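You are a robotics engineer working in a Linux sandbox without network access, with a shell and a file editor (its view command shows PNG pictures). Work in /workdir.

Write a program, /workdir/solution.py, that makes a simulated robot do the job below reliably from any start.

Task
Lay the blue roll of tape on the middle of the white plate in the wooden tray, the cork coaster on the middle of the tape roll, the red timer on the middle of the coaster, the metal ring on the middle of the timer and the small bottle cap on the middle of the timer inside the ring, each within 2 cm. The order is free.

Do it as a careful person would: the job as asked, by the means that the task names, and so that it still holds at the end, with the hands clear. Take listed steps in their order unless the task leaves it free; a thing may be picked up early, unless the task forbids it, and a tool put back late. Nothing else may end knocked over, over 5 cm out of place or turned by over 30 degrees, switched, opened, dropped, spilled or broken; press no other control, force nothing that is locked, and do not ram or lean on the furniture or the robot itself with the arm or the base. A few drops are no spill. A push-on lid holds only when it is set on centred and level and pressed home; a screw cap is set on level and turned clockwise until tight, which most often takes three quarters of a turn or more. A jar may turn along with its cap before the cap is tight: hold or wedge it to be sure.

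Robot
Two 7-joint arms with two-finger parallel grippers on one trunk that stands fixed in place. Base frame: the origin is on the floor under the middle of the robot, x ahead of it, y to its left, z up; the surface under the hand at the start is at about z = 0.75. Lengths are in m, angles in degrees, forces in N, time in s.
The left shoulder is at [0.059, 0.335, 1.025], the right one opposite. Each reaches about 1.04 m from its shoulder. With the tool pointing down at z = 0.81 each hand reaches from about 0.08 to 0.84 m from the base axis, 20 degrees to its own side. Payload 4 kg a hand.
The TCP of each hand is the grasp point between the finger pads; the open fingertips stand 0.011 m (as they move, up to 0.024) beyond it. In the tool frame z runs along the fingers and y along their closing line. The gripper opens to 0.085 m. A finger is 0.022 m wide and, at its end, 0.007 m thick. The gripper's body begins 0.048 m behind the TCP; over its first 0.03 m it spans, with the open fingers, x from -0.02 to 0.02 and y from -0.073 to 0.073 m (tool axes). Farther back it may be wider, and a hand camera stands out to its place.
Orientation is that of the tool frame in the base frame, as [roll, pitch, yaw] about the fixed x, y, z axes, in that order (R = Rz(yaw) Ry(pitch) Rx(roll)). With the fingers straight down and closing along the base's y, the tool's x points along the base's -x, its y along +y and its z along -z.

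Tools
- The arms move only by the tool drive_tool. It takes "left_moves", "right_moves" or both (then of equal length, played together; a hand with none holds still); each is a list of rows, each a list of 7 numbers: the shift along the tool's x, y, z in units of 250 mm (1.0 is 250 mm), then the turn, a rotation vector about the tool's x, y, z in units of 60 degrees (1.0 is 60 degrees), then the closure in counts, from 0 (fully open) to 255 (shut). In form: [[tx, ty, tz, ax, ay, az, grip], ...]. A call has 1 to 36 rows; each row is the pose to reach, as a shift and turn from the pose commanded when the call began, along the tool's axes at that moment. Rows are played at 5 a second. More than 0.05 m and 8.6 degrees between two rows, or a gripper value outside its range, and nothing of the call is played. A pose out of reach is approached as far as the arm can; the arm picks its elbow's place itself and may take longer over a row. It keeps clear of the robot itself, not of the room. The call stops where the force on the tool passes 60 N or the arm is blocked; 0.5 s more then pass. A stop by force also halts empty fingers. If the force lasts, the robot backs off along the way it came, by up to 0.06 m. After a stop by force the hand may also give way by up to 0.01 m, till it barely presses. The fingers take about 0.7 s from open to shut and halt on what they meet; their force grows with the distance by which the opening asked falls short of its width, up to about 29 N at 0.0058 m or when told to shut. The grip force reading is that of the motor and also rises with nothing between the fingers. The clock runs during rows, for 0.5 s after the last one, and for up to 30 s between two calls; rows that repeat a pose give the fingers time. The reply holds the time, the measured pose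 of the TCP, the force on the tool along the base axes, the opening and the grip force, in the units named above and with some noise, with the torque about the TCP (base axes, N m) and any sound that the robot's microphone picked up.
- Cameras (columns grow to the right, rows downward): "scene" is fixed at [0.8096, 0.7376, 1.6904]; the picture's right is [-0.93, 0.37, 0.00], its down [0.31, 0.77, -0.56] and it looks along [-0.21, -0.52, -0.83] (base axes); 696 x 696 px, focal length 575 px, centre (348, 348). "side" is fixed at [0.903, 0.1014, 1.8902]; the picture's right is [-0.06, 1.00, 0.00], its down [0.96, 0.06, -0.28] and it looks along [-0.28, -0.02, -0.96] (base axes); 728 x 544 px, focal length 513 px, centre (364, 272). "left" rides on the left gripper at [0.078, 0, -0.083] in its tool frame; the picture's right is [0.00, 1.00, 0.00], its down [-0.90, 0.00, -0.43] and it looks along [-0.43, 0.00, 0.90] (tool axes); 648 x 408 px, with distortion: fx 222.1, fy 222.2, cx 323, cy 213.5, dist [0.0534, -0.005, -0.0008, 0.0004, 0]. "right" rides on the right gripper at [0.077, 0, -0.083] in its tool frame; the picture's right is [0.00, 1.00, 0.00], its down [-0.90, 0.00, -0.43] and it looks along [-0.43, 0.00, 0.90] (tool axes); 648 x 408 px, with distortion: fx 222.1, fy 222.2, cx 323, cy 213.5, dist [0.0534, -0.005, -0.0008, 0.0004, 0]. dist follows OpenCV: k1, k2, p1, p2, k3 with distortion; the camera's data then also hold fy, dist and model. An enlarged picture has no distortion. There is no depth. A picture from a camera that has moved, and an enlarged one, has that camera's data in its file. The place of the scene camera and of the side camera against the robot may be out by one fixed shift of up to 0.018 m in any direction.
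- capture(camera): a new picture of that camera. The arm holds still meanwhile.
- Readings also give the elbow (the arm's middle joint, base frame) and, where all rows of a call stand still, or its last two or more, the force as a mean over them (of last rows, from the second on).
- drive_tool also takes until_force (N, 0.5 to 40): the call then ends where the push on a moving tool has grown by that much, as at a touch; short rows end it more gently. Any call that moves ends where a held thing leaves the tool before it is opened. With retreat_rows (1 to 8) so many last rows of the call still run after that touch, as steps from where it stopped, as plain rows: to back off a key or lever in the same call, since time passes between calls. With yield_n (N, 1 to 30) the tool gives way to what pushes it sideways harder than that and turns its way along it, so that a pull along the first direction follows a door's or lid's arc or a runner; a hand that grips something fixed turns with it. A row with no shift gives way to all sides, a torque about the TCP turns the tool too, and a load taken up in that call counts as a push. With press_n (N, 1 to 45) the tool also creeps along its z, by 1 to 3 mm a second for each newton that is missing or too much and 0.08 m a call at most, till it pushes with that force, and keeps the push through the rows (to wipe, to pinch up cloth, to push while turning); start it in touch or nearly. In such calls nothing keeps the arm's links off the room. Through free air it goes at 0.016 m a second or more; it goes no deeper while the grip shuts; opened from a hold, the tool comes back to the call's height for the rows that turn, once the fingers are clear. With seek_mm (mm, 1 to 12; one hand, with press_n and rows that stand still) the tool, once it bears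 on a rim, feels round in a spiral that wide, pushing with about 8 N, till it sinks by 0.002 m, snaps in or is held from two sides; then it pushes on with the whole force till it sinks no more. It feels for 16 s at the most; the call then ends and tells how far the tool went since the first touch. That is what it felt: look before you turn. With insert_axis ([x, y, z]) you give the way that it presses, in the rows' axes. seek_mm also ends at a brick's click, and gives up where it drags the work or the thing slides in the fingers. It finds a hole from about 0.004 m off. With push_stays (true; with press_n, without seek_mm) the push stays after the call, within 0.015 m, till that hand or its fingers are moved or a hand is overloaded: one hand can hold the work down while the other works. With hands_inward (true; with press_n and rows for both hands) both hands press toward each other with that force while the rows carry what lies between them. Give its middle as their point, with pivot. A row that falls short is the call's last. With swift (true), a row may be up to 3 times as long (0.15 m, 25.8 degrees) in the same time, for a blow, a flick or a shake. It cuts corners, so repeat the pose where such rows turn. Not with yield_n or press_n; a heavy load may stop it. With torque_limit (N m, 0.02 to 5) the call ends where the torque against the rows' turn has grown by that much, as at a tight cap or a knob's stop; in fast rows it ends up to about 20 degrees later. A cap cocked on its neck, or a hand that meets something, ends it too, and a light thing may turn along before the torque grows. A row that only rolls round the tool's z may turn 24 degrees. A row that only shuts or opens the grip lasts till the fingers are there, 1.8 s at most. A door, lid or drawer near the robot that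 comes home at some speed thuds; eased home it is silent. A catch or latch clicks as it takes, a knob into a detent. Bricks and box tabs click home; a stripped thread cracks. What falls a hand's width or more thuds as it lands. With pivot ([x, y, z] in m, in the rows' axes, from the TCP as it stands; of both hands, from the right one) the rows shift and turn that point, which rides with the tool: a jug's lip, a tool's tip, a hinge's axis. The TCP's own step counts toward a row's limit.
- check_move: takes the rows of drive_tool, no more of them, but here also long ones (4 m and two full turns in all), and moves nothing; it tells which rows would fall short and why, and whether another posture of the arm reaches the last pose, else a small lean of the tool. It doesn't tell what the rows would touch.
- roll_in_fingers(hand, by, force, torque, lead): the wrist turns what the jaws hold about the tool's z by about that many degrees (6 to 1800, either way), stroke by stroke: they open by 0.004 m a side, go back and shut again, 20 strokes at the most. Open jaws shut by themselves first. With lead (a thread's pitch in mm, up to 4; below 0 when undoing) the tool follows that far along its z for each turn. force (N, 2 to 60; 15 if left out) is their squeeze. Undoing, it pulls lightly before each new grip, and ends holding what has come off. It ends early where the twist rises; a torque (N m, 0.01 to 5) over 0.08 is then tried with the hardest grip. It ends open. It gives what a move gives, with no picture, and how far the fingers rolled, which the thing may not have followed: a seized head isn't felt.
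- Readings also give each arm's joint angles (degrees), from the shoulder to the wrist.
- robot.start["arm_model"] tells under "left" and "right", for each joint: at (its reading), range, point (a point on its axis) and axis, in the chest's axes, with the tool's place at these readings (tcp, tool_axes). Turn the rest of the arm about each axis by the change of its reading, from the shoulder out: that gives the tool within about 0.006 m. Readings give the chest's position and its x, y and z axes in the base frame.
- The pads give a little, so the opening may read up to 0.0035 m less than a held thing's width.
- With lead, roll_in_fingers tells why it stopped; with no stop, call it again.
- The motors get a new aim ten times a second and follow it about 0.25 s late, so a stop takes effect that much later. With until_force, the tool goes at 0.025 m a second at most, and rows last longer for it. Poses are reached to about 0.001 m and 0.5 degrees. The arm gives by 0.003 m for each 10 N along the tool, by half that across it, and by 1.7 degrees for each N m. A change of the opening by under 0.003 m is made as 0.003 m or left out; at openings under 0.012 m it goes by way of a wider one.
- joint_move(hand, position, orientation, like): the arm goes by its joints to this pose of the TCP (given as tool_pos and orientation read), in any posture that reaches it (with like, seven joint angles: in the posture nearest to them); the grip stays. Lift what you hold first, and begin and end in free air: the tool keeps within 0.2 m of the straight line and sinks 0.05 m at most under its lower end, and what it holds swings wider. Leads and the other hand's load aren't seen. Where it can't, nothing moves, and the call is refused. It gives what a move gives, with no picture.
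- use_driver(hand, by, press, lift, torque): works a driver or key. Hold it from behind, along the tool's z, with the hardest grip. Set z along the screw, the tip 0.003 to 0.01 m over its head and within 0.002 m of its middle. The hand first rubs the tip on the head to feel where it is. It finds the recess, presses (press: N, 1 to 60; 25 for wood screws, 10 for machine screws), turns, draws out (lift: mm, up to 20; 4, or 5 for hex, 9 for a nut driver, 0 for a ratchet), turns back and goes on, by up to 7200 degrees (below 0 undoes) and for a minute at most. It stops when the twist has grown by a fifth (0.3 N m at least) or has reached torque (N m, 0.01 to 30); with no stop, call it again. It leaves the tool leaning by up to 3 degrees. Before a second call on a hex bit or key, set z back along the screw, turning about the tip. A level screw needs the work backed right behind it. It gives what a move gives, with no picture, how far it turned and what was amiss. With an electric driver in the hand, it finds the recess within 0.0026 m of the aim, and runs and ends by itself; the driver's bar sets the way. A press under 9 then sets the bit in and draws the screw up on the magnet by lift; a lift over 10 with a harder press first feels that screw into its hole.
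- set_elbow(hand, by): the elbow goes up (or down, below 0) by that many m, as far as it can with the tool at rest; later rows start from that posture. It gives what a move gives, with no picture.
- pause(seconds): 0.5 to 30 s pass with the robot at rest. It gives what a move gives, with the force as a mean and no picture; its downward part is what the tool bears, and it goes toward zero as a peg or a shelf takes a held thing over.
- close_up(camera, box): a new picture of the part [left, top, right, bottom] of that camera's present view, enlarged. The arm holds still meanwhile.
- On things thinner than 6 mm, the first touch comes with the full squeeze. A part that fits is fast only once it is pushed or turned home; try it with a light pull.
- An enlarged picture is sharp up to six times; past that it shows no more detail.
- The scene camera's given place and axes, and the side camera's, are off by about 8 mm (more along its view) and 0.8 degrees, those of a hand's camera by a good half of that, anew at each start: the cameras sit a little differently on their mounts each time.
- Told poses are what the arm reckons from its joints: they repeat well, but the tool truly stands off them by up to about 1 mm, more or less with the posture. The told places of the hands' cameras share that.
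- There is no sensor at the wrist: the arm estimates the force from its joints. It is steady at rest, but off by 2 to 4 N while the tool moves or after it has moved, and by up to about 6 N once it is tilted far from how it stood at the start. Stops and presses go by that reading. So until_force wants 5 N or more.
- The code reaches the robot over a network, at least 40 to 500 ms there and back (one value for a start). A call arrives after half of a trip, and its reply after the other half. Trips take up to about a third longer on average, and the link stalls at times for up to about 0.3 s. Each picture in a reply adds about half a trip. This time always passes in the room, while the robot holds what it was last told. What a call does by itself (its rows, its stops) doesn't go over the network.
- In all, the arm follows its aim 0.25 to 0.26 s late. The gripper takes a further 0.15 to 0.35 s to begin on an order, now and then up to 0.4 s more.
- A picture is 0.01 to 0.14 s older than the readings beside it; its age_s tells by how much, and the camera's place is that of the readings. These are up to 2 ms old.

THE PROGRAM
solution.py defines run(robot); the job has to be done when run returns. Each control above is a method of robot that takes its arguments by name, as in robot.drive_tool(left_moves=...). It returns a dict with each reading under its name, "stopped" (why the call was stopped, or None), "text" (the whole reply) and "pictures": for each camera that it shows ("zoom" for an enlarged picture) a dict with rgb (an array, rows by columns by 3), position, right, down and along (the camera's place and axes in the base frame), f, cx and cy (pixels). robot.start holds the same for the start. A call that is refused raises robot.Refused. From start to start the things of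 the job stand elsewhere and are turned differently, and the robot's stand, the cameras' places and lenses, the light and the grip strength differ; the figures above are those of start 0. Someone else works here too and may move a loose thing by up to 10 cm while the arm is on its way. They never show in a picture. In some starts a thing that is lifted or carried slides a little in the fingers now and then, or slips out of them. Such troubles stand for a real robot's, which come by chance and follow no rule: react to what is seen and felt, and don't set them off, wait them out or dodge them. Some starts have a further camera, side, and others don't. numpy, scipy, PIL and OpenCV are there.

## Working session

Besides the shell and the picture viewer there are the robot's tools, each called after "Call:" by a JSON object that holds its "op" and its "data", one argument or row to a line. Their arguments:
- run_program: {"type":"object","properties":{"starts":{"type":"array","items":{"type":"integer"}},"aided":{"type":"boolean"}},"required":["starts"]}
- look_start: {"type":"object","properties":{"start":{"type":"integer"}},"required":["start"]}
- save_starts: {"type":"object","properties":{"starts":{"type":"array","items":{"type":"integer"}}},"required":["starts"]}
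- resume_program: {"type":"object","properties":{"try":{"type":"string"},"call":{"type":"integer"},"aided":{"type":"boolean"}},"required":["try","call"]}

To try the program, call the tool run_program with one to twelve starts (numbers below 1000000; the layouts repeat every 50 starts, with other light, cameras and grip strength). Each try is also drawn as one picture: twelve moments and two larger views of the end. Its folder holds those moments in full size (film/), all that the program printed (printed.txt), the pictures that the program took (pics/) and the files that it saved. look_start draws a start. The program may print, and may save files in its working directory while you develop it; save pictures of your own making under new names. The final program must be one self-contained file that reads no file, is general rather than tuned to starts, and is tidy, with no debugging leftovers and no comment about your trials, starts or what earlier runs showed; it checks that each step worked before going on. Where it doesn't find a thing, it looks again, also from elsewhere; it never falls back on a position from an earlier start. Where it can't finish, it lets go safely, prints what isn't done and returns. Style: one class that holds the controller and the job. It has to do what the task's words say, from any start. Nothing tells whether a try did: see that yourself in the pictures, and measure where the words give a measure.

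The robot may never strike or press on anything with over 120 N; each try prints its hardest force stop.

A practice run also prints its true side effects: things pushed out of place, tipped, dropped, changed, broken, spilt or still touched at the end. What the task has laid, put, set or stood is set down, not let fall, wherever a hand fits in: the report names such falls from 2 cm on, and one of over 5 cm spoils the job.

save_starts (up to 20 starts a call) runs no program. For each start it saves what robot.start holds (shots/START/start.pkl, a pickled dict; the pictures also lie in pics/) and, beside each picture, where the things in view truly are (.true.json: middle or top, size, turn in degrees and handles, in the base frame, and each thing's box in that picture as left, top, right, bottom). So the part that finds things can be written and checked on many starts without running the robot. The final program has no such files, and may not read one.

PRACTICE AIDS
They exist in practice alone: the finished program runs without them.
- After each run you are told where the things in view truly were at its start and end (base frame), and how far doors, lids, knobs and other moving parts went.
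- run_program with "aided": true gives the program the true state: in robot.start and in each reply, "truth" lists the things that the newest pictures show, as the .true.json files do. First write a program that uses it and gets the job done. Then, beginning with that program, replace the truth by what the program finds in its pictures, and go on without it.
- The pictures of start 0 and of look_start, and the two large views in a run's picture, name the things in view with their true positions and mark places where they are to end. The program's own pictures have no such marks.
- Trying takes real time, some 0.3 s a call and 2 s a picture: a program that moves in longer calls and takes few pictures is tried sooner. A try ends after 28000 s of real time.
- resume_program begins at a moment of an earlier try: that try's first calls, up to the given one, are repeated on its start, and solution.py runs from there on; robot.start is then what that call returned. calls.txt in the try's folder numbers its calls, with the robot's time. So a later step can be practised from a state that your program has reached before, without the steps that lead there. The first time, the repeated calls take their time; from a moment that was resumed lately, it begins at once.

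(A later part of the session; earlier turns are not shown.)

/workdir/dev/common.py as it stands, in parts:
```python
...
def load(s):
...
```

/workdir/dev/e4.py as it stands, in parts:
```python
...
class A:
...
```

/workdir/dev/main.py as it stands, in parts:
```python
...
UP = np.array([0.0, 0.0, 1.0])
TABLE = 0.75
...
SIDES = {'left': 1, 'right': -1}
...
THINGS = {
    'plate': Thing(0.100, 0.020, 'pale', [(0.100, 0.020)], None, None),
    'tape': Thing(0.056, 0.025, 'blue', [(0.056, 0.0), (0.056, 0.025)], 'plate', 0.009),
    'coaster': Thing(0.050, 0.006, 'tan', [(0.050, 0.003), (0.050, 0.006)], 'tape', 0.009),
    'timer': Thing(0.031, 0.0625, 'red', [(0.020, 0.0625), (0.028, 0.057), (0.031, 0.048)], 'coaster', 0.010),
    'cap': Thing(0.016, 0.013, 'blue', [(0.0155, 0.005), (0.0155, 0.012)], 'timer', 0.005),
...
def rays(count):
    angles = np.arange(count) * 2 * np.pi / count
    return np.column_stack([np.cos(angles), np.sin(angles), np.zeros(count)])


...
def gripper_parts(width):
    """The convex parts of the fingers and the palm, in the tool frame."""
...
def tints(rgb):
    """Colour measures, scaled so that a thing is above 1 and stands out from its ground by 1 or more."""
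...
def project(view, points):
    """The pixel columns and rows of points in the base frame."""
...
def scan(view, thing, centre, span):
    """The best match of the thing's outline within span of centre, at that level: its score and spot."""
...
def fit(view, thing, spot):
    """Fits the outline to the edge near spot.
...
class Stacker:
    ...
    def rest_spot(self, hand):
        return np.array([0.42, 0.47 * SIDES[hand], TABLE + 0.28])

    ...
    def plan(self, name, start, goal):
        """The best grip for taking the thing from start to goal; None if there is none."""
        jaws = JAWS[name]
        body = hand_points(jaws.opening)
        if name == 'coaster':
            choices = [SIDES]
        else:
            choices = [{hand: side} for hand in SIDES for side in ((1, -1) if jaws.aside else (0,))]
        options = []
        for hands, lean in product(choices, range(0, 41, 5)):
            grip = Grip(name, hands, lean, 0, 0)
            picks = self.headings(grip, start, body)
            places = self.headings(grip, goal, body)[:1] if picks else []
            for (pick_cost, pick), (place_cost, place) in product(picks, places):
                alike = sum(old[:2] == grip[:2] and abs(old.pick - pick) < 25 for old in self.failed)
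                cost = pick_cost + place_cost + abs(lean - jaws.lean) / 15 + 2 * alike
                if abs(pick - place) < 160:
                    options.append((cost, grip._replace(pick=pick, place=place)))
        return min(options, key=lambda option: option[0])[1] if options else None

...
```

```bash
            k = x['name'] + ('_top' if 'top' in x else '')
            if k in TN.values() or k in ('dial', 'wooden tray_top'): s.T[k] = x
        return rep
    def true(s, n):
        t = s.T.get(TN[n])
        return None if t is None else np.array(t.get('centre', t.get('top'))) + UP * DZ[n]
    def __getattr__(s, k):
        def f(**kw):
            s.n += 1; rep = s.take(getattr(s._r, k)(**kw))
            if k == 'check_move' and 'every row is in reach' not in rep['text']: log('   CHECK', rep['text'][:400], list(rep))
            elif k not in ('capture', 'check_move'):
                extra = [l for l in rep['text'].splitlines() if not l.startswith(('left_', 'right_', 'clock', 'chest', 'stopped')) and 'joints allow' not in l]
                hs = [h for h in SIDES if h + '_moves' in kw or kw.get('hand') == h]
                who = [f.name for f in traceback.extract_stack()[-5:-1] if f.name not in ('move', 'f', 'g')][-2:]
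                log(f"  #{s.n} {rep['clock']:.0f}", '/'.join(who), *[f"{h[0]} {rep[h+'_tool_pos']} J{[round(a) for a in rep[h+'_joint angles']]} F{rep[h+'_ft_force']} w{rep[h+'_grip_width']}" for h in hs], (rep['stopped'] or '')[:120], extra or '')
            return rep
        return f
class Dev(Stacker):
    CHEAT = False
    nview = 0
    def view(s, camera):
        v = super().view(camera); s.nview += 1; v['id'] = s.nview
        v['who'] = '/'.join(f.name for f in traceback.extract_stack()[-4:-1] if f.name[0] != '<' and f.name != 'g')
        d = {k: x for k, x in v.items() if k != 'tints'}
        d.update(camera=camera, T={n: s.robot.true(n) for n in TN}, tilt={n: s.robot.T.get(TN[n], {}).get('tilt') for n in TN}, at=dict(s.at), held=s.held and s.held.name, stack=list(s.stack),
                 pose=s.pose(camera) if camera in SIDES else None, width=s.reading.get(camera + '_grip_width'))
        pickle.dump(d, open(f'v{s.nview:03d}.pkl', 'wb'))
        return v
    def measure(s, view, name, near, span, sure=0.4):
        got = super().measure(view, name, near, span, sure)
        score, spot = scan(view, THINGS[name], near, span); spot, share, grown, _ = fit(view, THINGS[name], spot)
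        t = s.robot.true(name); e = None if t is None else (spot - t) * 1e3
        if got is not None or (t is not None and np.all(np.abs(t - near)[:2] < span) and abs(t[2] - near[2]) < .01 and score > .15) or np.max(span) < .06:
            log(f"     v{view['id']} {view['who']} {name} {'ok' if got is not None else 'NO'} sc {score:.2f} sh {share:.2f} gr {grown*1e3:.1f}", spot.round(4) if e is None else 'err %.1f %.1f %.1f' % tuple(e), 'tilt', s.robot.T.get(TN[name], {}).get('tilt'))
        if s.CHEAT and t is not None and np.max(span) < .13 and name != 'plate':
            ok = np.all(np.abs(t - near)[:2] < span + .003) and abs(t[2] - near[2]) < .012
            if ok != (got is not None) or (ok and apart(got, t) > .004):
                if ok and apart(t, view['position']) > .15 and got is None: return None
                log('     CHEAT', name, ok); return at_height(t, near[2]) if ok else None
        return got
    def calibrate(s, hand):
        super().calibrate(hand); t = s.robot.true('plate')
        log('CAL', hand, s.mount[hand][:3] * 1e3, np.degrees(s.mount[hand][3:]), None if t is None else (s.at['plate'] - t) * 1e3)
    def survey(s):
        super().survey(); log('SURVEY', s.at, 'tray', s.tray[0], np.degrees(np.arctan2(s.tray[1][1, 0], s.tray[1][0, 0])))
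    def pick(s, grip, goal):
        log('PICK', grip, s.at[grip.name], goal); return super().pick(grip, goal)
    def lower(s, spot, heading):
        e = super().lower(spot, heading); log('   early', e); return e
    def drift(s, heading):
        d = super().drift(heading); log('   drift', d * 1e3); return d
    def inspect(s):
        super().inspect(); log('STACK', s.stack, [round(apart(s.at[n], s.seat(n)) * 1e3, 1) for n in s.stack[1:]], 'cpu %.0f' % time.process_time())
def run(robot):
    s = Dev(Spy(robot))
    try: s.work()
    except Exception: log(traceback.format_exc()); raise
E
cat > mk.sh <<'E'
#!/bin/bash
# mk.sh [extra lines]  -> solution.py with development wrapper
cd /workdir; cat dev/main.py dev/debug.py > solution.py; for x in "$@"; do if [ -f "$x" ]; then cat "$x"; else echo "$x"; fi >> solution.py; done; python3 -c "import ast;ast.parse(open('solution.py').read())"
E
chmod +x mk.sh
cat > plantest.py <<'E'
import sys,time; from common import *
import main; from main import *
np.set_printoptions(precision=3,suppress=True,linewidth=170)
N={'tape':'masking tape','coaster':'coaster','timer':'kitchen timer','cap':'lid','ring':'napkin ring','plate':'side plate_top'}
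class R: pass
def world(s):
    d,T=load(s); r=R(); r.start=d; k=Stacker(r)
    for n in N:
        t=T[N[n]]; k.at[n]=at_height(t.get('centre',t.get('top')),TRAY_FLOOR if n=='plate' else TABLE)
    k.tray=(at_height(k.at['plate'],TRAY_RIM),np.eye(3)); middle,axes=k.tray
    k.ground=[middle + axes[:, :2] @ (TRAY_HALF * corner) for corner in product((-1, 1), repeat=2)]
    for name, spot in k.at.items(): k.ground.extend(spot + THINGS[name].radius * rays(12))
    return k
if __name__=='__main__':
  for s in starts():
    k=world(s); out=[]
    for n in ORDER[1:]:
        t0=time.time(); g=k.plan(n,k.at[n],k.target(n))
        if g is None:
            k.slide_coaster=lambda spot: (out.append(f'SLIDE {k.at["coaster"][:2]}->{spot[:2]}'),k.at.update(coaster=spot),True)[-1]
            k.look_at=lambda *a:None; main.is_bare=lambda *a:True
            k.transfer=lambda m,spot: (out.append(f'ASIDE {m} {k.at[m][:2]}->{spot[:2]}'),k.at.update({m:spot}),True)[-1]
            try:
                for _ in range(3):
                    k.make_room(n); g=k.plan(n,k.at[n],k.target(n))
                    if g: break
            except Setback as e: out.append('FAIL '+str(e))
            out.append('%.0fs'%(time.time()-t0))
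        out.append(f"{n[:2]}:"+(''.join(h[0] for h in g.hands)+f" {g.lean} {g.pick:.0f}>{g.place:.0f}" if g else 'NONE'))
        k.at[n]=k.target(n); k.stack.append(n)
    print(s,' | '.join(out),flush=True)
E
timeout 550 python3 plantest.py
```

```text
0 ta:l 15 34>-22 | co:lr 15 14>-5 | ti:r 25 -5>31 | ca:l 30 6>-22 | ri:r 30 52>31
1 ta:l 40 2>-20 | co:lr 35 -18>-1 | ti:r 20 -18>13 | ca:l 40 -11>-35 | ri:r 35 43>13
2 ta:l 10 28>10 | co:lr 20 5>-4 | ti:r 25 -17>32 | ca:l 30 8>-20 | ri:r 30 56>32
3 ta:r 10 71>34 | co:lr 15 0>3 | ti:r 15 -14>19 | ca:l 30 -7>-33 | ri:l 30 -46>-33
4 ta:l 20 -1>-27 | co:lr 15 -15>0 | ti:r 20 -11>27 | ca:l 30 1>-27 | ri:r 30 53>27
5 ta:r 15 81>25 | co:lr 15 2>-3 | ti:l 15 -61>-32 | ca:l 30 -3>-32 | ri:l 30 -11>-32
6 ta:l 25 2>-32 | co:lr 40 3>4 | ti:r 15 6>21 | ca:l 30 -5>-32 | ri:r 30 57>21
7 ta:l 20 1>-15 | co:lr 15 -13>6 | ti:r 15 -24>23 | ca:l 30 -3>-30 | ri:r 30 52>23
8 ta:l 20 19>-28 | co:lr 10 9>9 | ti:r 15 -71>25 | ca:l 30 -0>-28 | ri:r 30 62>25
9 ta:l 10 10>-34 | co:lr 0 16>-4 | ti:r 10 -8>26 | ca:l 30 -3>-34 | ri:r 30 65>26
10 ta:l 15 12>-19 | co:lr 0 6>14 | ti:r 10 -10>23 | ca:l 30 -5>-34 | ri:r 30 55>23
11 ta:l 10 25>-4 | co:lr 20 -3>-3 | ti:r 30 5>33 | ca:l 30 10>-19 | ri:l 30 -13>-19
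12 ta:r 10 60>14 | co:lr 25 36>-2 | ti:r 10 -13>14 | ca:l 35 -13>-37 | ri:r 30 36>14
13 ta:r 30 65>14 | co:lr 30 -49>-11 | ti:r 10 -24>14 | ca:l 35 -12>-37 | ri:r 30 49>14
14 ta:l 20 17>-17 | co:lr 30 -1>-3 | ti:r 35 -23>32 | ca:l 30 10>-17 | ri:r 35 54>32
15 ta:l 25 7>-25 | co:lr 20 17>-0 | ti:r 25 -19>25 | ca:l 30 1>-25 | ri:r 30 50>25
16 ta:l 25 3>-31 | co:lr 15 16>5 | ti:r 15 -26>22 | ca:l 30 -4>-31 | ri:r 30 60>22
17 ta:l 25 11>-25 | co:lr 20 5>-0 | ti:r 25 2>25 | ca:l 30 1>-25 | ri:r 30 54>25
18 ta:r 35 62>20 | co:lr 25 -19>6 | ti:r 20 2>20 | ca:l 30 -4>-29 | ri:r 30 53>20
19 ta:l 35 5>-37 | co:lr 25 24>-1 | ti:r 10 -21>14 | ca:l 35 -12>-37 | ri:r 30 55>14
20 ta:l 20 8>-34 | co:lr 10 12>4 | ti:r 10 -13>22 | ca:l 30 -6>-34 | ri:l 30 -27>-34Traceback (most recent call last):
  File "/workdir/dev/plantest.py", line 25, in <module>
    k.make_room(n); g=k.plan(n,k.at[n],k.target(n))
    ~~~~~~~~~~~^^^
  File "/workdir/dev/main.py", line 875, in make_room
    if self.set_aside(name, handy):
       ~~~~~~~~~~~~~~^^^^^^^^^^^^^
  File "/workdir/dev/main.py", line 856, in set_aside
    for spot in self.free_spots(name):
                ~~~~~~~~~~~~~~~^^^^^^
  File "/workdir/dev/main.py", line 624, in free_spots
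    known = cv2.convexHull(np.float32(self.ground)[:, :2])
cv2.error: OpenCV(4.12.0) /io/opencv/modules/imgproc/src/convhull.cpp:143: error: (-215:Assertion failed) total >= 0 && (depth == CV_32F || depth == CV_32S) in function 'convexHull'
```

```bash
cd /workdir/dev; python3 - <<'E'
s=open('main.py').read()
s=s.replace("cv2.convexHull(np.float32(self.ground)[:, :2])","cv2.convexHull(np.float32([point[:2] for point in self.ground]))")
s=s.replace("""                cost = pick_cost + place_cost + abs(lean - jaws.lean) / 15 + 2 * alike
""","""                across = max(-SIDES[hand] * start[1] for hand in hands)
                cost = pick_cost + place_cost + abs(lean - jaws.lean) / 15 + 2 * alike + max(across, 0) / 0.05
""")
s=s.replace("np.array([0.42, 0.47 * SIDES[hand], TABLE + 0.28])","np.array([0.4, 0.52 * SIDES[hand], TABLE + 0.28])")
open('main.py','w').write(s)
E
wc -l main.py; timeout 570 python3 plantest.py
```

```text
928 main.py
0 ta:l 15 34>-22 | co:lr 15 14>-5 | ti:r 25 -5>31 | ca:l 30 6>-22 | ri:l 30 13>-22
1 ta:l 40 2>-20 | co:lr 35 -18>-1 | ti:r 20 -18>13 | ca:l 40 -11>-35 | ri:l 40 -10>-35
2 ta:l 10 28>10 | co:lr 20 5>-4 | ti:r 25 -17>32 | ca:l 30 8>-20 | ri:l 30 -53>-20
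3 ta:l 25 -41>-18 | co:lr 15 0>3 | ti:r 15 -14>19 | ca:l 30 -7>-33 | ri:r 30 24>19
4 ta:l 20 -1>-27 | co:lr 15 -15>0 | ti:r 20 -11>27 | ca:l 30 1>-27 | ri:l 30 -72>-27
5 ta:l 15 -61>-32 | co:lr 15 2>-3 | ti:r 10 72>25 | ca:l 30 -3>-32 | ri:l 30 -11>-32
6 ta:l 25 2>-32 | co:lr 40 3>4 | ti:r 15 6>21 | ca:l 30 -5>-32 | ri:l 30 -75>-32
7 ta:l 20 1>-15 | co:lr 15 -13>6 | ti:r 15 -24>23 | ca:l 30 -3>-30 | ri:l 30 -67>-30
8 ta:l 20 19>-28 | co:lr 10 9>9 | ti:r 15 -71>25 | ca:l 30 -0>-28 | ri:l 30 -89>-28
9 ta:l 10 10>-34 | co:lr 0 16>-4 | ti:r 10 -8>26 | ca:l 30 -3>-34 | ri:l 30 -63>-34
10 ta:l 15 12>-19 | co:lr 0 6>14 | ti:r 10 -10>23 | ca:l 30 -5>-34 | ri:l 30 -97>-34
11 ta:l 10 25>-4 | co:lr 20 -3>-3 | ti:r 30 5>33 | ca:l 30 10>-19 | ri:l 30 -13>-19
12 ta:l 35 -77>-37 | co:lr 25 36>-2 | ti:r 10 -13>14 | ca:l 35 -13>-37 | ri:r 30 36>14
13 ta:l 30 -4>-22 | co:lr 30 -49>-11 | ti:r 10 -24>14 | ca:l 35 -12>-37 | ri:l 30 -56>-37
14 ta:l 20 17>-17 | co:lr 30 -1>-3 | ti:r 35 -23>32 | ca:l 30 10>-17 | ri:l 30 -38>-17
15 ta:l 25 7>-25 | co:lr 20 17>-0 | ti:r 25 -19>25 | ca:l 30 1>-25 | ri:l 30 -56>-25
16 ta:l 25 3>-31 | co:lr 15 16>5 | ti:r 15 -26>22 | ca:l 30 -4>-31 | ri:l 30 -65>-31
17 ta:l 25 11>-25 | co:lr 20 5>-0 | ti:r 25 2>25 | ca:l 30 1>-25 | ri:l 30 12>-25
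18 ta:l 30 -35>-14 | co:lr 25 -19>6 | ti:r 20 2>20 | ca:l 30 -4>-29 | ri:l 30 -63>-29
19 ta:l 35 5>-37 | co:lr 25 24>-1 | ti:r 10 -21>14 | ca:l 35 -12>-37 | ri:l 35 -49>-37
20 ta:l 20 8>-34 | co:lr 10 12>4 | ti:r 10 -13>22 | ca:l 30 -6>-34 | ri:l 30 -27>-34
21 ta:l 30 -19>-34 | SLIDE [ 0.438 -0.509]->[ 0.45 -0.42] | 0s | co:lr 25 -8>-9 | ti:r 10 -20>17 | ca:l 30 -9>-34 | ri:r 30 -7>17
22 ta:l 20 -51>-21 | co:lr 40 -70>2 | ti:r 0 -10>20 | ca:l 30 -8>-36 | ri:l 30 -67>-36
23 ta:l 10 24>-19 | co:lr 15 17>-2 | ti:r 20 14>36 | ca:l 30 11>-19 | ri:l 25 -62>-19
24 ta:l 25 28>-39 | co:lr 35 -0>-1 | ti:r 5 -86>16 | ca:l 30 -12>-39 | ri:r 30 76>16
25 ta:l 20 21>-4 | co:lr 25 -1>-5 | ti:r 35 -11>30 | ca:l 30 7>-19 | ri:l 30 13>-19
26 ta:l 20 2>-34 | co:lr 15 -3>-6 | ti:r 5 -47>21 | ca:l 30 -6>-34 | ri:l 30 -96>-34
27 ta:l 15 4>-11 | co:lr 15 -11>0 | ti:r 20 -17>27 | ca:l 30 1>-26 | ri:l 30 -18>-26
28 ta:l 20 22>-17 | co:lr 30 12>-3 | ti:r 35 6>32 | ca:l 30 9>-17 | ri:l 30 -57>-17
29 ta:l 10 32>-18 | co:lr 15 21>-1 | ti:r 25 16>37 | ca:l 30 13>-18 | ri:l 30 -36>-18
30 ta:l 20 4>-27 | co:lr 15 18>-0 | ti:r 20 -2>26 | ca:l 30 1>-27 | ri:l 30 -75>-27
31 ta:l 15 -15>-19 | co:lr 10 -4>4 | ti:r 10 -8>22 | ca:l 30 -6>-34 | ri:l 30 5>-34
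32 ta:l 35 -3>-37 | SLIDE [ 0.482 -0.453]->[ 0.48 -0.42] | 0s | co:lr 30 -6>-11 | ti:r 10 -17>15 | ca:l 35 -12>-37 | ri:r 30 50>15
33 ta:l 25 20>-18 | co:lr 15 20>3 | ti:r 15 -19>20 | ca:l 30 -6>-33 | ri:l 30 -82>-33
34 ta:l 10 14>-25 | co:lr 5 -5>-7 | ti:r 15 -24>31 | ca:l 30 5>-25 | ri:l 30 -91>-25
35 ta:l 25 22>-24 | co:lr 25 6>1 | ti:r 30 51>26 | ca:l 30 2>-24 | ri:l 30 -13>-24
36 ta:l 15 8>-23 | co:lr 15 16>-7 | ti:r 20 -27>30 | ca:l 30 5>-23 | ri:l 30 -59>-23
37 ta:l 20 26>-7 | co:lr 25 9>3 | ti:r 30 -18>28 | ca:l 30 5>-22 | ri:l 30 73>-22
38 ta:l 20 -1>-15 | co:lr 15 -15>7 | ti:r 15 -6>23 | ca:l 30 -2>-30 | ri:l 30 -80>-30
39 ta:l 10 15>9 | co:lr 15 -5>-5 | ti:r 35 54>31 | ca:l 30 7>-21 | ri:l 30 -70>-21
```

```bash
cd /workdir; dev/mk.sh "Dev.CHEAT=True"
```

```text
(no output)
```

Call:
{"op": "run_program", "data": {
  "starts": [21,22,9,17],
  "aided": true
}}

```text
start 21: the program ran to its end; ended at 432 s after 211 calls; force stops 0; side effects: none; picture: runs/009_start21/film.png
truly, at the start (base frame, m): masking tape middle [0.529, 0.176, 0.762], turned 179.0 degrees; side plate top [0.73, -0.124, 0.765], turned -90.0 degrees; coaster middle [0.438, -0.509, 0.753], turned -69.0 degrees; kitchen timer middle [0.556, -0.517, 0.767], turned 88.0 degrees; coaster top [0.438, -0.509, 0.756], turned -69.0 degrees; napkin ring middle [0.399, -0.07, 0.764], turned 161.0 degrees; dial middle [0.556, -0.517, 0.798], turned to 0.0 degrees (shut 0.0, open 355.0); lid middle [0.77, 0.226, 0.756], turned -90.0 degrees; side plate middle [0.73, -0.124, 0.769], turned -90.0 degrees; wooden tray middle [0.73, -0.124, 0.781], turned -90.0 degrees
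truly, at the end (base frame, m): masking tape middle [0.73, -0.124, 0.778], turned 166.0 degrees; side plate top [0.73, -0.124, 0.765], turned -90.0 degrees; coaster middle [0.731, -0.123, 0.793], turned -78.0 degrees; kitchen timer middle [0.732, -0.125, 0.813], turned 126.0 degrees; coaster top [0.731, -0.123, 0.796], turned -78.0 degrees; napkin ring middle [0.732, -0.123, 0.872], turned -176.0 degrees; dial middle [0.732, -0.125, 0.844], turned to 0.3 degrees (shut 0.0, open 355.0); lid middle [0.733, -0.123, 0.865], turned -116.0 degrees
truly, parts that move: dial turns from 0 (shut) to 355 (open) degrees: 0 at the start, 0 to 0.3 on the way, 0.3 at the end; box end flap turns from 0 (shut) to 90 (open) degrees: 0 at the start, 0 to 0 on the way, 0 at the end
The stack is complete.

start 22: the program ran to its end; ended at 368 s after 162 calls; force stops 0; side effects: none; picture: runs/009_start22/film.png
truly, at the start (base frame, m): masking tape middle [0.407, 0.296, 0.762], turned 31.0 degrees; side plate top [0.68, -0.112, 0.765], turned -90.0 degrees; coaster middle [0.342, -0.213, 0.753], turned 100.0 degrees; kitchen timer middle [0.363, -0.387, 0.767], turned 68.0 degrees; coaster top [0.342, -0.213, 0.756], turned 100.0 degrees; napkin ring middle [0.42, 0.065, 0.764], turned -123.0 degrees; dial middle [0.363, -0.387, 0.798], turned to 0.0 degrees (shut 0.0, open 355.0); lid middle [0.72, 0.238, 0.756], turned -90.0 degrees; marker pen middle [0.767, -0.453, 0.759], turned -110.0 degrees; side plate middle [0.68, -0.112, 0.769], turned -90.0 degrees; wooden tray middle [0.68, -0.112, 0.781], turned -90.0 degrees; marker cap middle [0.816, -0.469, 0.758], turned -110.0 degrees
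truly, at the end (base frame, m): masking tape middle [0.679, -0.112, 0.778], turned 48.0 degrees; side plate top [0.68, -0.112, 0.765], turned -90.0 degrees; coaster middle [0.679, -0.11, 0.793], turned 82.0 degrees; kitchen timer middle [0.679, -0.109, 0.813], turned 98.0 degrees; coaster top [0.679, -0.11, 0.796], turned 82.0 degrees; napkin ring middle [0.68, -0.109, 0.872], turned -151.0 degrees; dial middle [0.679, -0.109, 0.844], turned to 0.3 degrees (shut 0.0, open 355.0); lid middle [0.679, -0.109, 0.865], turned -117.0 degrees
truly, parts that move: dial turns from 0 (shut) to 355 (open) degrees: 0 at the start, 0 to 0.3 on the way, 0.3 at the end; box end flap turns from 0 (shut) to 90 (open) degrees: 0 at the start, 0 to 0 on the way, 0 at the end
The stack is complete.

start 9: the program ran to its end; ended at 337 s after 162 calls; force stops 0; side effects: none; picture: runs/009_start9/film.png
truly, at the start (base frame, m): masking tape middle [0.709, 0.447, 0.762], turned 151.0 degrees; side plate top [0.637, -0.05, 0.765], turned -90.0 degrees; coaster middle [0.34, -0.157, 0.753], turned 98.0 degrees; kitchen timer middle [0.537, -0.405, 0.767], turned 122.0 degrees; coaster top [0.34, -0.157, 0.756], turned 98.0 degrees; napkin ring middle [0.397, 0.408, 0.764], turned 35.0 degrees; dial middle [0.537, -0.405, 0.798], turned to 0.0 degrees (shut 0.0, open 355.0); lid middle [0.677, 0.3, 0.756], turned -90.0 degrees; side plate middle [0.637, -0.05, 0.769], turned -90.0 degrees; wooden tray middle [0.637, -0.05, 0.781], turned -90.0 degrees
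truly, at the end (base frame, m): masking tape middle [0.638, -0.049, 0.778], turned 109.0 degrees; side plate top [0.637, -0.05, 0.765], turned -90.0 degrees; coaster middle [0.639, -0.049, 0.793], turned 77.0 degrees; kitchen timer middle [0.64, -0.049, 0.813], turned 158.0 degrees; coaster top [0.639, -0.049, 0.796], turned 77.0 degrees; napkin ring middle [0.641, -0.048, 0.872], turned 64.0 degrees; dial middle [0.64, -0.049, 0.844], turned to 0.1 degrees (shut 0.0, open 355.0); lid middle [0.641, -0.048, 0.865], turned -120.0 degrees; marker pen middle [0.767, -0.553, 0.759], turned -110.0 degrees
truly, parts that move: dial turns from 0 (shut) to 355 (open) degrees: 0 at the start, 0 to 0.1 on the way, 0.1 at the end; tuck tab turns from 0 (shut) to 80 (open) degrees: 3.1 at the start, 3.1 to 3.1 on the way, 3.1 at the end; box end flap turns from 0 (shut) to 90 (open) degrees: 0 at the start, 0 to 0 on the way, 0 at the end
The stack is complete.

start 17: the program ran to its end; ended at 334 s after 162 calls; force stops 0; side effects: none; picture: runs/009_start17/film.png
truly, at the start (base frame, m): masking tape middle [0.604, 0.442, 0.762], turned 77.0 degrees; side plate top [0.775, 0.0, 0.765], turned -90.0 degrees; coaster middle [0.475, 0.057, 0.753], turned -17.0 degrees; kitchen timer middle [0.549, -0.317, 0.767], turned -120.0 degrees; coaster top [0.475, 0.057, 0.756], turned -17.0 degrees; napkin ring middle [0.529, 0.307, 0.764], turned -161.0 degrees; dial middle [0.549, -0.317, 0.798], turned to 0.0 degrees (shut 0.0, open 355.0); lid middle [0.815, 0.35, 0.756], turned -90.0 degrees; side plate middle [0.775, 0.0, 0.769], turned -90.0 degrees; wooden tray middle [0.775, 0.0, 0.781], turned -90.0 degrees
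truly, at the end (base frame, m): masking tape middle [0.774, 0.0, 0.778], turned 43.0 degrees; side plate top [0.775, 0.0, 0.765], turned -90.0 degrees; coaster middle [0.775, 0.0, 0.793], turned -21.0 degrees; kitchen timer middle [0.776, 0.0, 0.813], turned -94.0 degrees; coaster top [0.775, 0.0, 0.796], turned -21.0 degrees; napkin ring middle [0.777, 0.001, 0.872], turned -167.0 degrees; dial middle [0.776, 0.0, 0.844], turned to 0.0 degrees (shut 0.0, open 355.0); lid middle [0.776, 0.001, 0.865], turned -116.0 degrees
truly, parts that move: dial turns from 0 (shut) to 355 (open) degrees: 0 at the start, 0 to 0 on the way, 0 at the end; box end flap turns from 0 (shut) to 90 (open) degrees: 0 at the start, 0 to 0 on the way, 0 at the end; rear dust flap turns from 0 (shut) to 120 (open) degrees: 1.5 at the start, 1.5 to 1.5 on the way, 1.5 at the end
The stack is complete.
```

```bash
cd /workdir; grep -c CHEAT runs/009_*/log.txt; grep -h -E "CAL|SURVEY|PRINT|CHECK|early|drift|CHEAT" runs/009_start21/log.txt | cut -c1-330; grep -h CAL runs/009_start{22,9,17}/log.txt; grep -E "^     v" runs/009_start21/log.txt | cut -c6-110 | grep -v "note/spy" | head -70
```

```text
runs/009_start17/log.txt:1
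runs/009_start21/log.txt:6
runs/009_start22/log.txt:3
runs/009_start9/log.txt:4
CAL left [ 1.7197 -2.2487  4.5911] [-0.3167  0.0392 -0.003 ] [-0.0162 -0.0846  0.    ]
CAL right [ 2.2084 -1.6134 -2.3867] [ 0.3588 -0.2334 -0.0407] [-0.6455 -2.4951  0.    ]
SURVEY {'plate': array([ 0.7294, -0.1265,  0.759 ]), 'tape': array([0.5274, 0.1753, 0.75  ]), 'cap': array([0.7696, 0.2261, 0.75  ]), 'ring': array([ 0.3989, -0.0698,  0.75  ]), 'coaster': array([ 0.4369, -0.5099,  0.75  ]), 'timer': array([ 0.5565, -0.5172,  0.75  ])} tray [ 0.7264 -0.1295  0.8   ] 0.0
     CHEAT coaster False
     CHEAT coaster False
     v22 drift/drift/locate tape ok sc 0.93 sh 1.00 gr -0.6 err 1.0 -1.1 -0.4 tilt 0
   drift [1.0585 0.8407 0.    ]
   early 0.000515390309173358
     CHEAT timer True
     CHEAT timer True
     CHEAT timer True
     v42 drift/drift/locate coaster ok sc 0.74 sh 0.91 gr 0.4 err 0.4 0.2 -0.8 tilt 1
     v43 drift/drift/locate coaster ok sc 0.72 sh 0.73 gr 0.4 err -1.3 -2.8 -0.8 tilt 1
   drift [-1.5748 -1.7035  0.    ]
   early 0.0006076475306751039
     v48 drift/drift/locate timer NO sc 0.31 sh 0.42 gr 0.0 err -0.6 -2.3 -1.4 tilt 0
     CHEAT timer True
   drift [-0.4403  0.3114  0.    ]
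   early -7.63557911400703e-05
     v53 drift/drift/locate cap ok sc 0.83 sh 1.00 gr -0.5 err 0.1 -1.1 0.9 tilt 1
   drift [ 0.3649 -1.3559  0.    ]
   early 0.00041605672910927094
     v58 drift/drift/locate ring ok sc 0.49 sh 0.75 gr -0.3 err 0.8 -1.0 -0.0 tilt 0
   drift [ 0.4631 -1.1247  0.    ]
   early -0.0005119132767374968
PRINT The stack is complete.
CAL left [ 1.6051 -0.4289  3.3475] [0.1837 0.1505 0.0084] [0.2821 0.637  0.    ]
CAL right [-0.9446  2.1333  0.0516] [0.116  0.0169 0.0046] [-0.1831  1.9767  0.    ]
CAL left [-5.9363  5.8565  1.2283] [0.1506 0.0737 0.0173] [-0.3732  0.6004  0.    ]
CAL right [-1.1261  0.508  -5.4136] [ 0.1996 -0.1133 -0.0151] [1.0103 0.327  0.    ]
CAL left [  2.6051   1.8544 -13.7537] [-0.4328  0.4484  0.0671] [-0.5463  0.0158  0.    ]
CAL right [-3.4309  1.6173 -1.055 ] [-0.2691 -0.1765 -0.0438] [ 0.7182 -0.8418  0.    ]
v2 survey/search/look_at plate ok sc 1.00 sh 1.00 gr -0.5 err -5.1 -3.5 0.0 tilt None
v2 survey/search/look_at plate ok sc 1.00 sh 1.00 gr -0.5 err -5.1 -3.5 0.0 tilt None
v3 calibrate/calibrate/look_at plate ok sc 1.00 sh 1.00 gr 1.7 err 2.2 1.2 0.0 tilt None
v4 calibrate/calibrate/look_at plate ok sc 1.00 sh 1.00 gr 2.1 err 2.0 0.0 0.0 tilt None
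v5 calibrate/calibrate/look_at plate ok sc 1.00 sh 1.00 gr 2.2 err 0.0 2.0 0.0 tilt None
v6 calibrate/calibrate/look_at plate ok sc 1.00 sh 1.00 gr 1.8 err 0.7 1.9 0.0 tilt None
v7 calibrate/calibrate/look_at plate ok sc 1.00 sh 1.00 gr -0.3 err -5.2 -3.3 0.0 tilt None
v8 calibrate/calibrate/look_at plate ok sc 1.00 sh 1.00 gr -1.2 err -3.3 -5.3 0.0 tilt None
v9 calibrate/calibrate/look_at plate ok sc 1.00 sh 1.00 gr -0.9 err -3.2 0.2 0.0 tilt None
v10 calibrate/calibrate/look_at plate ok sc 1.00 sh 1.00 gr -0.3 err -4.9 0.0 0.0 tilt None
v13 survey/search/look_at tape ok sc 1.00 sh 0.92 gr -0.6 err 0.3 -0.2 3.5 tilt 0
v13 survey/search/look_at tape ok sc 1.00 sh 0.92 gr -0.0 err -1.6 -0.7 0.5 tilt 0
v13 survey/search/look_at cap ok sc 1.00 sh 1.00 gr 1.3 err -0.5 0.1 3.5 tilt 0
v13 survey/search/look_at cap ok sc 1.00 sh 1.00 gr 1.5 err -0.4 0.1 0.5 tilt 0
v14 survey/search/look_at ring ok sc 0.93 sh 1.00 gr -0.3 err -0.2 0.1 3.0 tilt 0
v14 survey/search/look_at ring ok sc 0.93 sh 1.00 gr -0.1 err -0.1 0.2 0.0 tilt 0
v15 survey/search/look_at coaster ok sc 1.00 sh 1.00 gr -0.1 err -1.2 -1.0 3.0 tilt 0
v15 survey/search/look_at coaster ok sc 1.00 sh 1.00 gr 0.3 err -1.1 -0.9 0.0 tilt 0
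v15 survey/search/look_at timer ok sc 0.98 sh 1.00 gr -0.4 err -0.7 -0.2 3.0 tilt 0
v15 survey/search/look_at timer ok sc 0.98 sh 1.00 gr -0.1 err 0.5 -0.2 0.0 tilt 0
v16 inspect/inspect/look_at plate ok sc 1.00 sh 1.00 gr 0.0 err -0.2 -2.7 0.0 tilt None
v17 pick/pick/is_still_there cap ok sc 0.99 sh 1.00 gr 1.5 err -3.0 0.7 0.5 tilt 0
v17 pick/pick/is_still_there ring NO sc 0.00 sh 0.00 gr 0.0 err -12.1 -11.8 0.0 tilt 0
v17 pick/pick/is_still_there ring NO sc 0.37 sh 0.33 gr 0.5 err 126.0 229.0 3.0 tilt 0
v17 pick/pick/is_still_there coaster NO sc 0.00 sh 0.00 gr 0.0 err -13.1 -12.9 0.0 tilt 0
v17 pick/pick/is_still_there timer NO sc 0.00 sh 0.00 gr 0.0 err -11.5 -12.2 0.0 tilt 0
v17 pick/pick/is_still_there tape ok sc 1.00 sh 1.00 gr 0.9 err 0.9 -0.8 0.5 tilt 0
v18 pick/pick/is_still_there cap NO sc 0.00 sh 0.00 gr 0.0 err -15.0 -11.3 0.5 tilt 0
v18 pick/pick/is_still_there cap NO sc 0.51 sh 0.24 gr 0.3 err -219.6 90.1 3.5 tilt 0
v18 pick/pick/is_still_there ring NO sc 0.00 sh 0.00 gr 0.0 err -12.1 -11.8 0.0 tilt 0
v18 pick/pick/is_still_there ring NO sc 0.39 sh 0.47 gr 0.6 err 151.6 332.5 3.0 tilt 0
v18 pick/pick/is_still_there coaster NO sc 0.00 sh 0.00 gr 0.0 err -13.1 -12.9 0.0 tilt 0
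v18 pick/pick/is_still_there coaster ok sc 0.65 sh 1.00 gr -4.3 err 90.9 787.9 3.0 tilt 0
v18 pick/pick/is_still_there coaster ok sc 0.71 sh 1.00 gr -3.3 err 90.2 789.3 0.0 tilt 0
v18 pick/pick/is_still_there timer NO sc 0.00 sh 0.00 gr 0.0 err -11.5 -12.2 0.0 tilt 0
v18 pick/pick/is_still_there tape NO sc 0.14 sh 0.06 gr -0.0 err -1.4 -97.4 0.5 tilt 0
v18 pick/pick/is_still_there tape ok sc 0.87 sh 1.00 gr -1.2 err 0.7 -2.4 3.5 tilt 0
v18 pick/pick/is_still_there tape ok sc 0.91 sh 1.00 gr 0.1 err -0.0 -1.0 0.5 tilt 0
v19 pick/pick/is_still_there cap ok sc 0.99 sh 0.98 gr 1.7 err -2.4 2.1 0.5 tilt 0
v19 pick/pick/is_still_there ring NO sc 0.00 sh 0.00 gr 0.0 err -12.1 -11.8 0.0 tilt 0
v19 pick/pick/is_still_there coaster NO sc 0.00 sh 0.00 gr 0.0 err -13.1 -12.9 0.0 tilt 0
v19 pick/pick/is_still_there timer NO sc 0.00 sh 0.00 gr 0.0 err -11.5 -12.2 0.0 tilt 0
v19 pick/pick/is_still_there tape ok sc 1.00 sh 1.00 gr 0.7 err 0.8 -0.8 0.5 tilt 0
v20 pick/pick/is_still_there cap NO sc 0.00 sh 0.00 gr 0.0 err -14.4 -9.9 0.5 tilt 0
v20 pick/pick/is_still_there cap NO sc 0.48 sh 0.26 gr 0.3 err -236.8 87.4 3.5 tilt 0
v20 pick/pick/is_still_there ring NO sc 0.00 sh 0.00 gr 0.0 err -12.1 -11.8 0.0 tilt 0
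v20 pick/pick/is_still_there coaster NO sc 0.00 sh 0.00 gr 0.0 err -13.1 -12.9 0.0 tilt 0
v20 pick/pick/is_still_there coaster ok sc 0.78 sh 0.99 gr -3.6 err 90.2 775.3 3.0 tilt 0
v20 pick/pick/is_still_there coaster ok sc 0.91 sh 0.99 gr -2.5 err 89.3 774.4 0.0 tilt 0
v20 pick/pick/is_still_there timer NO sc 0.00 sh 0.00 gr 0.0 err -11.5 -12.2 0.0 tilt 0
v20 pick/pick/is_still_there tape ok sc 1.00 sh 0.97 gr 0.0 err 0.7 -1.2 0.5 tilt 0
v21 transfer/see_top/locate plate ok sc 0.92 sh 0.83 gr 0.0 err 0.1 -0.2 0.0 tilt None
v22 drift/drift/locate tape ok sc 0.93 sh 1.00 gr -0.6 err 1.0 -1.1 -0.4 tilt 0
v23 inspect/inspect/look_at plate ok sc 1.00 sh 1.00 gr -0.1 err 0.1 0.2 0.0 tilt None
v23 inspect/inspect/look_at tape ok sc 0.99 sh 0.99 gr -0.7 err -0.2 0.5 -0.5 tilt 0
v24 set_aside/slide_coaster/is_still_there cap NO sc 0.00 sh 0.00 gr 0.0 err -14.4 -9.9 0.5 tilt 0
v24 set_aside/slide_coaster/is_still_there ring ok sc 0.78 sh 1.00 gr -0.0 err -2.1 1.1 0.0 tilt 0
v24 set_aside/slide_coaster/is_still_there timer ok sc 0.97 sh 0.99 gr -0.0 err -0.4 -1.0 0.0 tilt 0
v24 set_aside/slide_coaster/is_still_there coaster ok sc 1.00 sh 1.00 gr -0.1 err -0.8 -1.6 0.0 tilt 0
v25 set_aside/slide_coaster/is_still_there cap NO sc 0.00 sh 0.00 gr 0.0 err -14.4 -9.9 0.5 tilt 0
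v25 set_aside/slide_coaster/is_still_there ring NO sc 0.00 sh 0.00 gr 0.0 err -14.1 -10.9 0.0 tilt 0
v25 set_aside/slide_coaster/is_still_there timer NO sc 0.36 sh 0.64 gr 0.1 err 0.0 -1.1 0.0 tilt 0
v25 set_aside/slide_coaster/is_still_there coaster ok sc 0.93 sh 1.00 gr -0.4 err -0.3 -2.1 0.0 tilt 0
v26 set_aside/slide_coaster/is_still_there cap NO sc 0.00 sh 0.00 gr 0.0 err -14.4 -9.9 0.5 tilt 0
v26 set_aside/slide_coaster/is_still_there ring ok sc 0.85 sh 1.00 gr -0.2 err -1.4 -0.3 0.0 tilt 0
v26 set_aside/slide_coaster/is_still_there timer ok sc 0.86 sh 1.00 gr -0.1 err 0.4 -1.8 0.0 tilt 0
v26 set_aside/slide_coaster/is_still_there coaster NO sc 0.12 sh 0.04 gr 0.5 err 9.3 32.3 0.0 tilt 0
v26 set_aside/slide_coaster/is_still_there coaster ok sc 1.00 sh 1.00 gr -0.4 err 0.7 -1.2 3.0 tilt 0
v26 set_aside/slide_coaster/is_still_there coaster ok sc 1.00 sh 1.00 gr 0.1 err -0.1 -1.3 0.0 tilt 0
v27 inspect/inspect/look_at plate ok sc 1.00 sh 1.00 gr -0.0 err -0.6 -2.2 0.0 tilt None
```

```bash
cd /workdir; grep -E "slide_coaster" runs/009_start21/log.txt | grep -E "#|coaster ok" | cut -c1-260 | head -40; grep -E "^PICK|^STACK" runs/009_start21/log.txt | cut -c1-200
```

```text
  #79 174 slide_coaster/travel r [0.4378, -0.51, 0.9493] J[-27, 21, -2, 100, 1, 60, -5] F[-0.9, -0.7, 0.9] w0.0396  
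  #80 176 slide_coaster/travel r [0.4371, -0.5097, 0.8777] J[-27, 27, -2, 106, 1, 47, -5] F[-0.4, 0.8, 0.5] w0.0396  
     v24 set_aside/slide_coaster/is_still_there coaster ok sc 1.00 sh 1.00 gr -0.1 err -0.8 -1.6 0.0 tilt 0
  #82 181 set_aside/slide_coaster r [0.4376, -0.5107, 0.7839] J[-26, 37, -1, 111, 1, 32, -5] F[1.1, -0.2, 2.2] w0.0396  
     v25 set_aside/slide_coaster/is_still_there coaster ok sc 0.93 sh 1.00 gr -0.4 err -0.3 -2.1 0.0 tilt 0
  #84 184 slide_coaster/shift r [0.4378, -0.5108, 0.7782] J[-26, 38, -1, 111, 1, 31, -5] F[0.5, -0.5, 1.4] w0.0396 stopped in row 12 (right hand): the force on the tool changed by as much as was asked; the commanded pose now lies on th 
  #85 187 set_aside/slide_coaster r [0.4507, -0.4198, 0.7779] J[-12, 36, 1, 115, -1, 28, -16] F[-0.8, -3.0, 4.8] w0.04  
     v26 set_aside/slide_coaster/is_still_there coaster ok sc 1.00 sh 1.00 gr -0.4 err 0.7 -1.2 3.0 tilt 0
     v26 set_aside/slide_coaster/is_still_there coaster ok sc 1.00 sh 1.00 gr 0.1 err -0.1 -1.3 0.0 tilt 0
  #92 201 slide_coaster/travel r [0.4404, -0.4691, 0.9506] J[-18, 19, 3, 103, -1, 58, -9] F[0.3, 0.5, -0.7] w0.04  
  #93 202 slide_coaster/travel r [0.4405, -0.4695, 0.8779] J[-20, 25, 1, 109, -1, 46, -9] F[-0.4, -0.8, -0.1] w0.04  
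     v28 set_aside/slide_coaster/is_still_there coaster ok sc 1.00 sh 1.00 gr -0.0 err -0.1 -1.5 0.0 tilt 0
  #95 207 set_aside/slide_coaster r [0.4411, -0.4695, 0.7841] J[-20, 36, 1, 114, -2, 30, -8] F[1.1, 0.9, 0.5] w0.04  
     v29 set_aside/slide_coaster/is_still_there coaster ok sc 0.98 sh 1.00 gr -0.4 err -0.1 -2.1 0.0 tilt 0
  #97 211 slide_coaster/shift r [0.441, -0.4696, 0.7781] J[-20, 37, 1, 114, -2, 29, -8] F[0.2, 0.0, 0.5] w0.04 stopped in row 12 (right hand): the force on the tool changed by as much as was asked; the commanded pose now lies on th 
  #98 213 set_aside/slide_coaster r [0.4511, -0.4195, 0.7778] J[-11, 36, 3, 115, -2, 29, -15] F[-0.1, -1.3, 7.7] w0.04  
     v30 set_aside/slide_coaster/is_still_there coaster ok sc 1.00 sh 1.00 gr -0.4 err 1.1 -1.6 3.0 tilt 0
     v30 set_aside/slide_coaster/is_still_there coaster ok sc 1.00 sh 1.00 gr 0.1 err 0.3 -1.4 0.0 tilt 0
  #105 227 slide_coaster/travel r [0.4427, -0.4502, 0.9498] J[-14, 18, 5, 103, -2, 59, -10] F[0.9, 1.9, -1.1] w0.0396  
  #106 228 slide_coaster/travel r [0.4424, -0.45, 0.8772] J[-14, 25, 5, 110, -3, 46, -9] F[0.3, 0.7, 2.5] w0.0396  
     v32 set_aside/slide_coaster/is_still_there coaster ok sc 1.00 sh 1.00 gr -0.1 err 0.1 -1.8 0.0 tilt 0
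  #108 233 set_aside/slide_coaster r [0.4422, -0.4501, 0.784] J[-15, 36, 4, 115, -4, 30, -8] F[-0.3, 0.7, 0.7] w0.0396  
     v33 set_aside/slide_coaster/is_still_there coaster ok sc 0.98 sh 1.00 gr -0.3 err 0.1 -2.0 0.0 tilt 0
  #110 236 slide_coaster/shift r [0.4426, -0.4503, 0.778] J[-15, 36, 4, 115, -4, 29, -8] F[0.0, 0.9, 0.7] w0.0396 stopped in row 12 (right hand): the force on the tool changed by as much as was asked; the commanded pose now lies on th 
  #111 238 set_aside/slide_coaster r [0.4506, -0.4212, 0.7777] J[-10, 36, 4, 115, -5, 29, -12] F[-1.9, -4.6, 7.1] w0.04  
     v34 set_aside/slide_coaster/is_still_there coaster ok sc 0.89 sh 1.00 gr 0.1 err -0.7 -0.9 0.0 tilt 0
STACK ['plate'] [] cpu 3
PICK Grip(name='tape', hands={'left': 1}, lean=30, pick=np.float64(-18.885756989575643), place=np.float64(-34.67118261738822)) [0.5274 0.1753 0.75  ] [ 0.7294 -0.1265  0.765 ]
PICK Grip(name='tape', hands={'left': 1}, lean=30, pick=np.float64(-22.64405452474767), place=np.float64(-34.67118261738822)) [0.533 0.271 0.75 ] [ 0.7294 -0.1265  0.765 ]
STACK ['plate', 'tape'] [np.float64(0.8)] cpu 5
STACK ['plate', 'tape'] [np.float64(2.0)] cpu 6
STACK ['plate', 'tape'] [np.float64(2.2)] cpu 7
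STACK ['plate', 'tape'] [np.float64(2.4)] cpu 8
PICK Grip(name='coaster', hands={'left': 1, 'right': -1}, lean=35, pick=np.float64(0.9601640376625866), place=np.float64(-8.688195501930418)) [ 0.4453 -0.4349  0.75  ] [ 0.7295 -0.1265  0.79  ]
STACK ['plate', 'tape', 'coaster'] [np.float64(0.6), np.float64(2.2)] cpu 8
PICK Grip(name='timer', hands={'right': 0}, lean=10, pick=np.float64(-20.19618360563151), place=np.float64(17.397882097936762)) [ 0.559  -0.5191  0.75  ] [ 0.732  -0.1243  0.796 ]
STACK ['plate', 'tape', 'coaster', 'timer'] [np.float64(0.6), np.float64(1.7), np.float64(1.3)] cpu 9
PICK Grip(name='cap', hands={'left': 0}, lean=30, pick=np.float64(-8.55498834031486), place=np.float64(-34.447935534700655)) [0.7676 0.2281 0.75  ] [ 0.7328 -0.125   0.8585]
STACK ['plate', 'tape', 'coaster', 'timer', 'cap'] [np.float64(0.6), np.float64(1.7), np.float64(1.0), np.float64(1.3)] cpu 10
PICK Grip(name='ring', hands={'right': 0}, lean=30, pick=np.float64(-7.27664391673877), place=np.float64(17.403781795497093)) [ 0.3982 -0.0727  0.75  ] [ 0.7325 -0.124   0.8585]
STACK ['plate', 'tape', 'coaster', 'timer', 'cap', 'ring'] [np.float64(0.6), np.float64(1.7), np.float64(1.0), np.float64(1.1), np.float64(1.0)] cpu 10
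```

```bash
cd /workdir/dev; cat > vs.py <<'E'
import pickle,glob,sys,importlib
import main; from main import *
np.set_printoptions(precision=1,suppress=True,linewidth=170)
def loadv(f):
    v=pickle.load(open(f,'rb')); v['tints']=tints(v['rgb']); v['file']=f
    if v['pose'] is not None:
        position,axes=v['pose']
        for part in gripper_parts(v['width']):
            hull=cv2.convexHull(np.column_stack(project(v,position+part@axes.T)).astype(np.int32))
            for image in v['tints'].values(): cv2.fillConvexPoly(image,hull,np.nan)
    return v
def views(pat):
    for f in sorted(glob.glob(f'/workdir/runs/{pat}/v*.pkl')): yield loadv(f)
def crop(v,n,p,txt='',pts=(),tint=False,S=200,outline=True):
    th=THINGS[n]; c=np.array(project(v,p+UP*th.height*.7)); rad=th.radius*1.7*v['f']/np.linalg.norm(p+UP*th.height*.7-v['position'])
    s=S/2/rad; A=np.array([[s,0,S/2-s*c[0]],[0,s,S/2-s*c[1]]])
    src=(255*(v['rgb'][:,:,::-1]/255.)**.7).astype('u1')
    if tint:
        t=v['tints'][th.tint]; t0=t[int(max(c[1]-rad,0)):int(c[1]+rad),int(max(c[0]-rad,0)):int(c[0]+rad)]
        src=cv2.cvtColor(np.nan_to_num(np.clip((t-np.nanmin(t0))/(np.nanmax(t0)-np.nanmin(t0)),0,1)*215+40).astype('u1'),cv2.COLOR_GRAY2BGR)
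    im=cv2.warpAffine(src,A,(S,S),flags=cv2.INTER_CUBIC)
    def dots(P,col):
        if len(P):
            for u,w in zip(*project(v,P)): cv2.circle(im,(int(round(s*u+A[0,2])),int(round(s*w+A[1,2]))),0,col,1)
    if outline and not tint:
        for r,h in th.outline: dots(p+rays(40)*r+UP*h,(0,255,0))
    dots(pts,(0,255,255) if not tint else (0,0,255))
    for i,l in enumerate(txt.split('\n')): cv2.putText(im,l,(2,12+13*i),0,.4,(255,255,0),1)
    return im
def sheet(ims,cols,out='/workdir/dev/m.png'):
    ims=ims+[ims[0]*0]*(-len(ims)%cols); cv2.imwrite(out,np.vstack([np.hstack(ims[i:i+cols]) for i in range(0,len(ims),cols)]))
def tag(v): return v['file'].split('/')[-2].replace('_start','_')+' '+v['file'][-8:-4]
E
cat > t1.py <<'E'
from vs import *
ims=[]; n=sys.argv[2]
for v in views(sys.argv[1]):
    p=v['T'][n]
    if v['pose'] is None or p is None: continue
    if eval(sys.argv[3]):
        sc,q=scan(v,THINGS[n],p,.012); q,sh,gr,pts=fit(v,THINGS[n],q)
        if not len(pts): continue
        ims+=[crop(v,n,p,tag(v),pts),crop(v,n,p,'%.2f %.2f %.1f\n%s'%(sc,sh,gr*1e3,(q-p)[:2]*1e3),pts,True)]
sheet(ims[:int(sys.argv[4])*2],8)
E
python3 t1.py '009_*' timer "apart(p,v['pose'][0])<.03 and v['pose'][0][2]-p[2]<.05 or (v['held']=='cap' )" 16
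```

```text
(no output)
```

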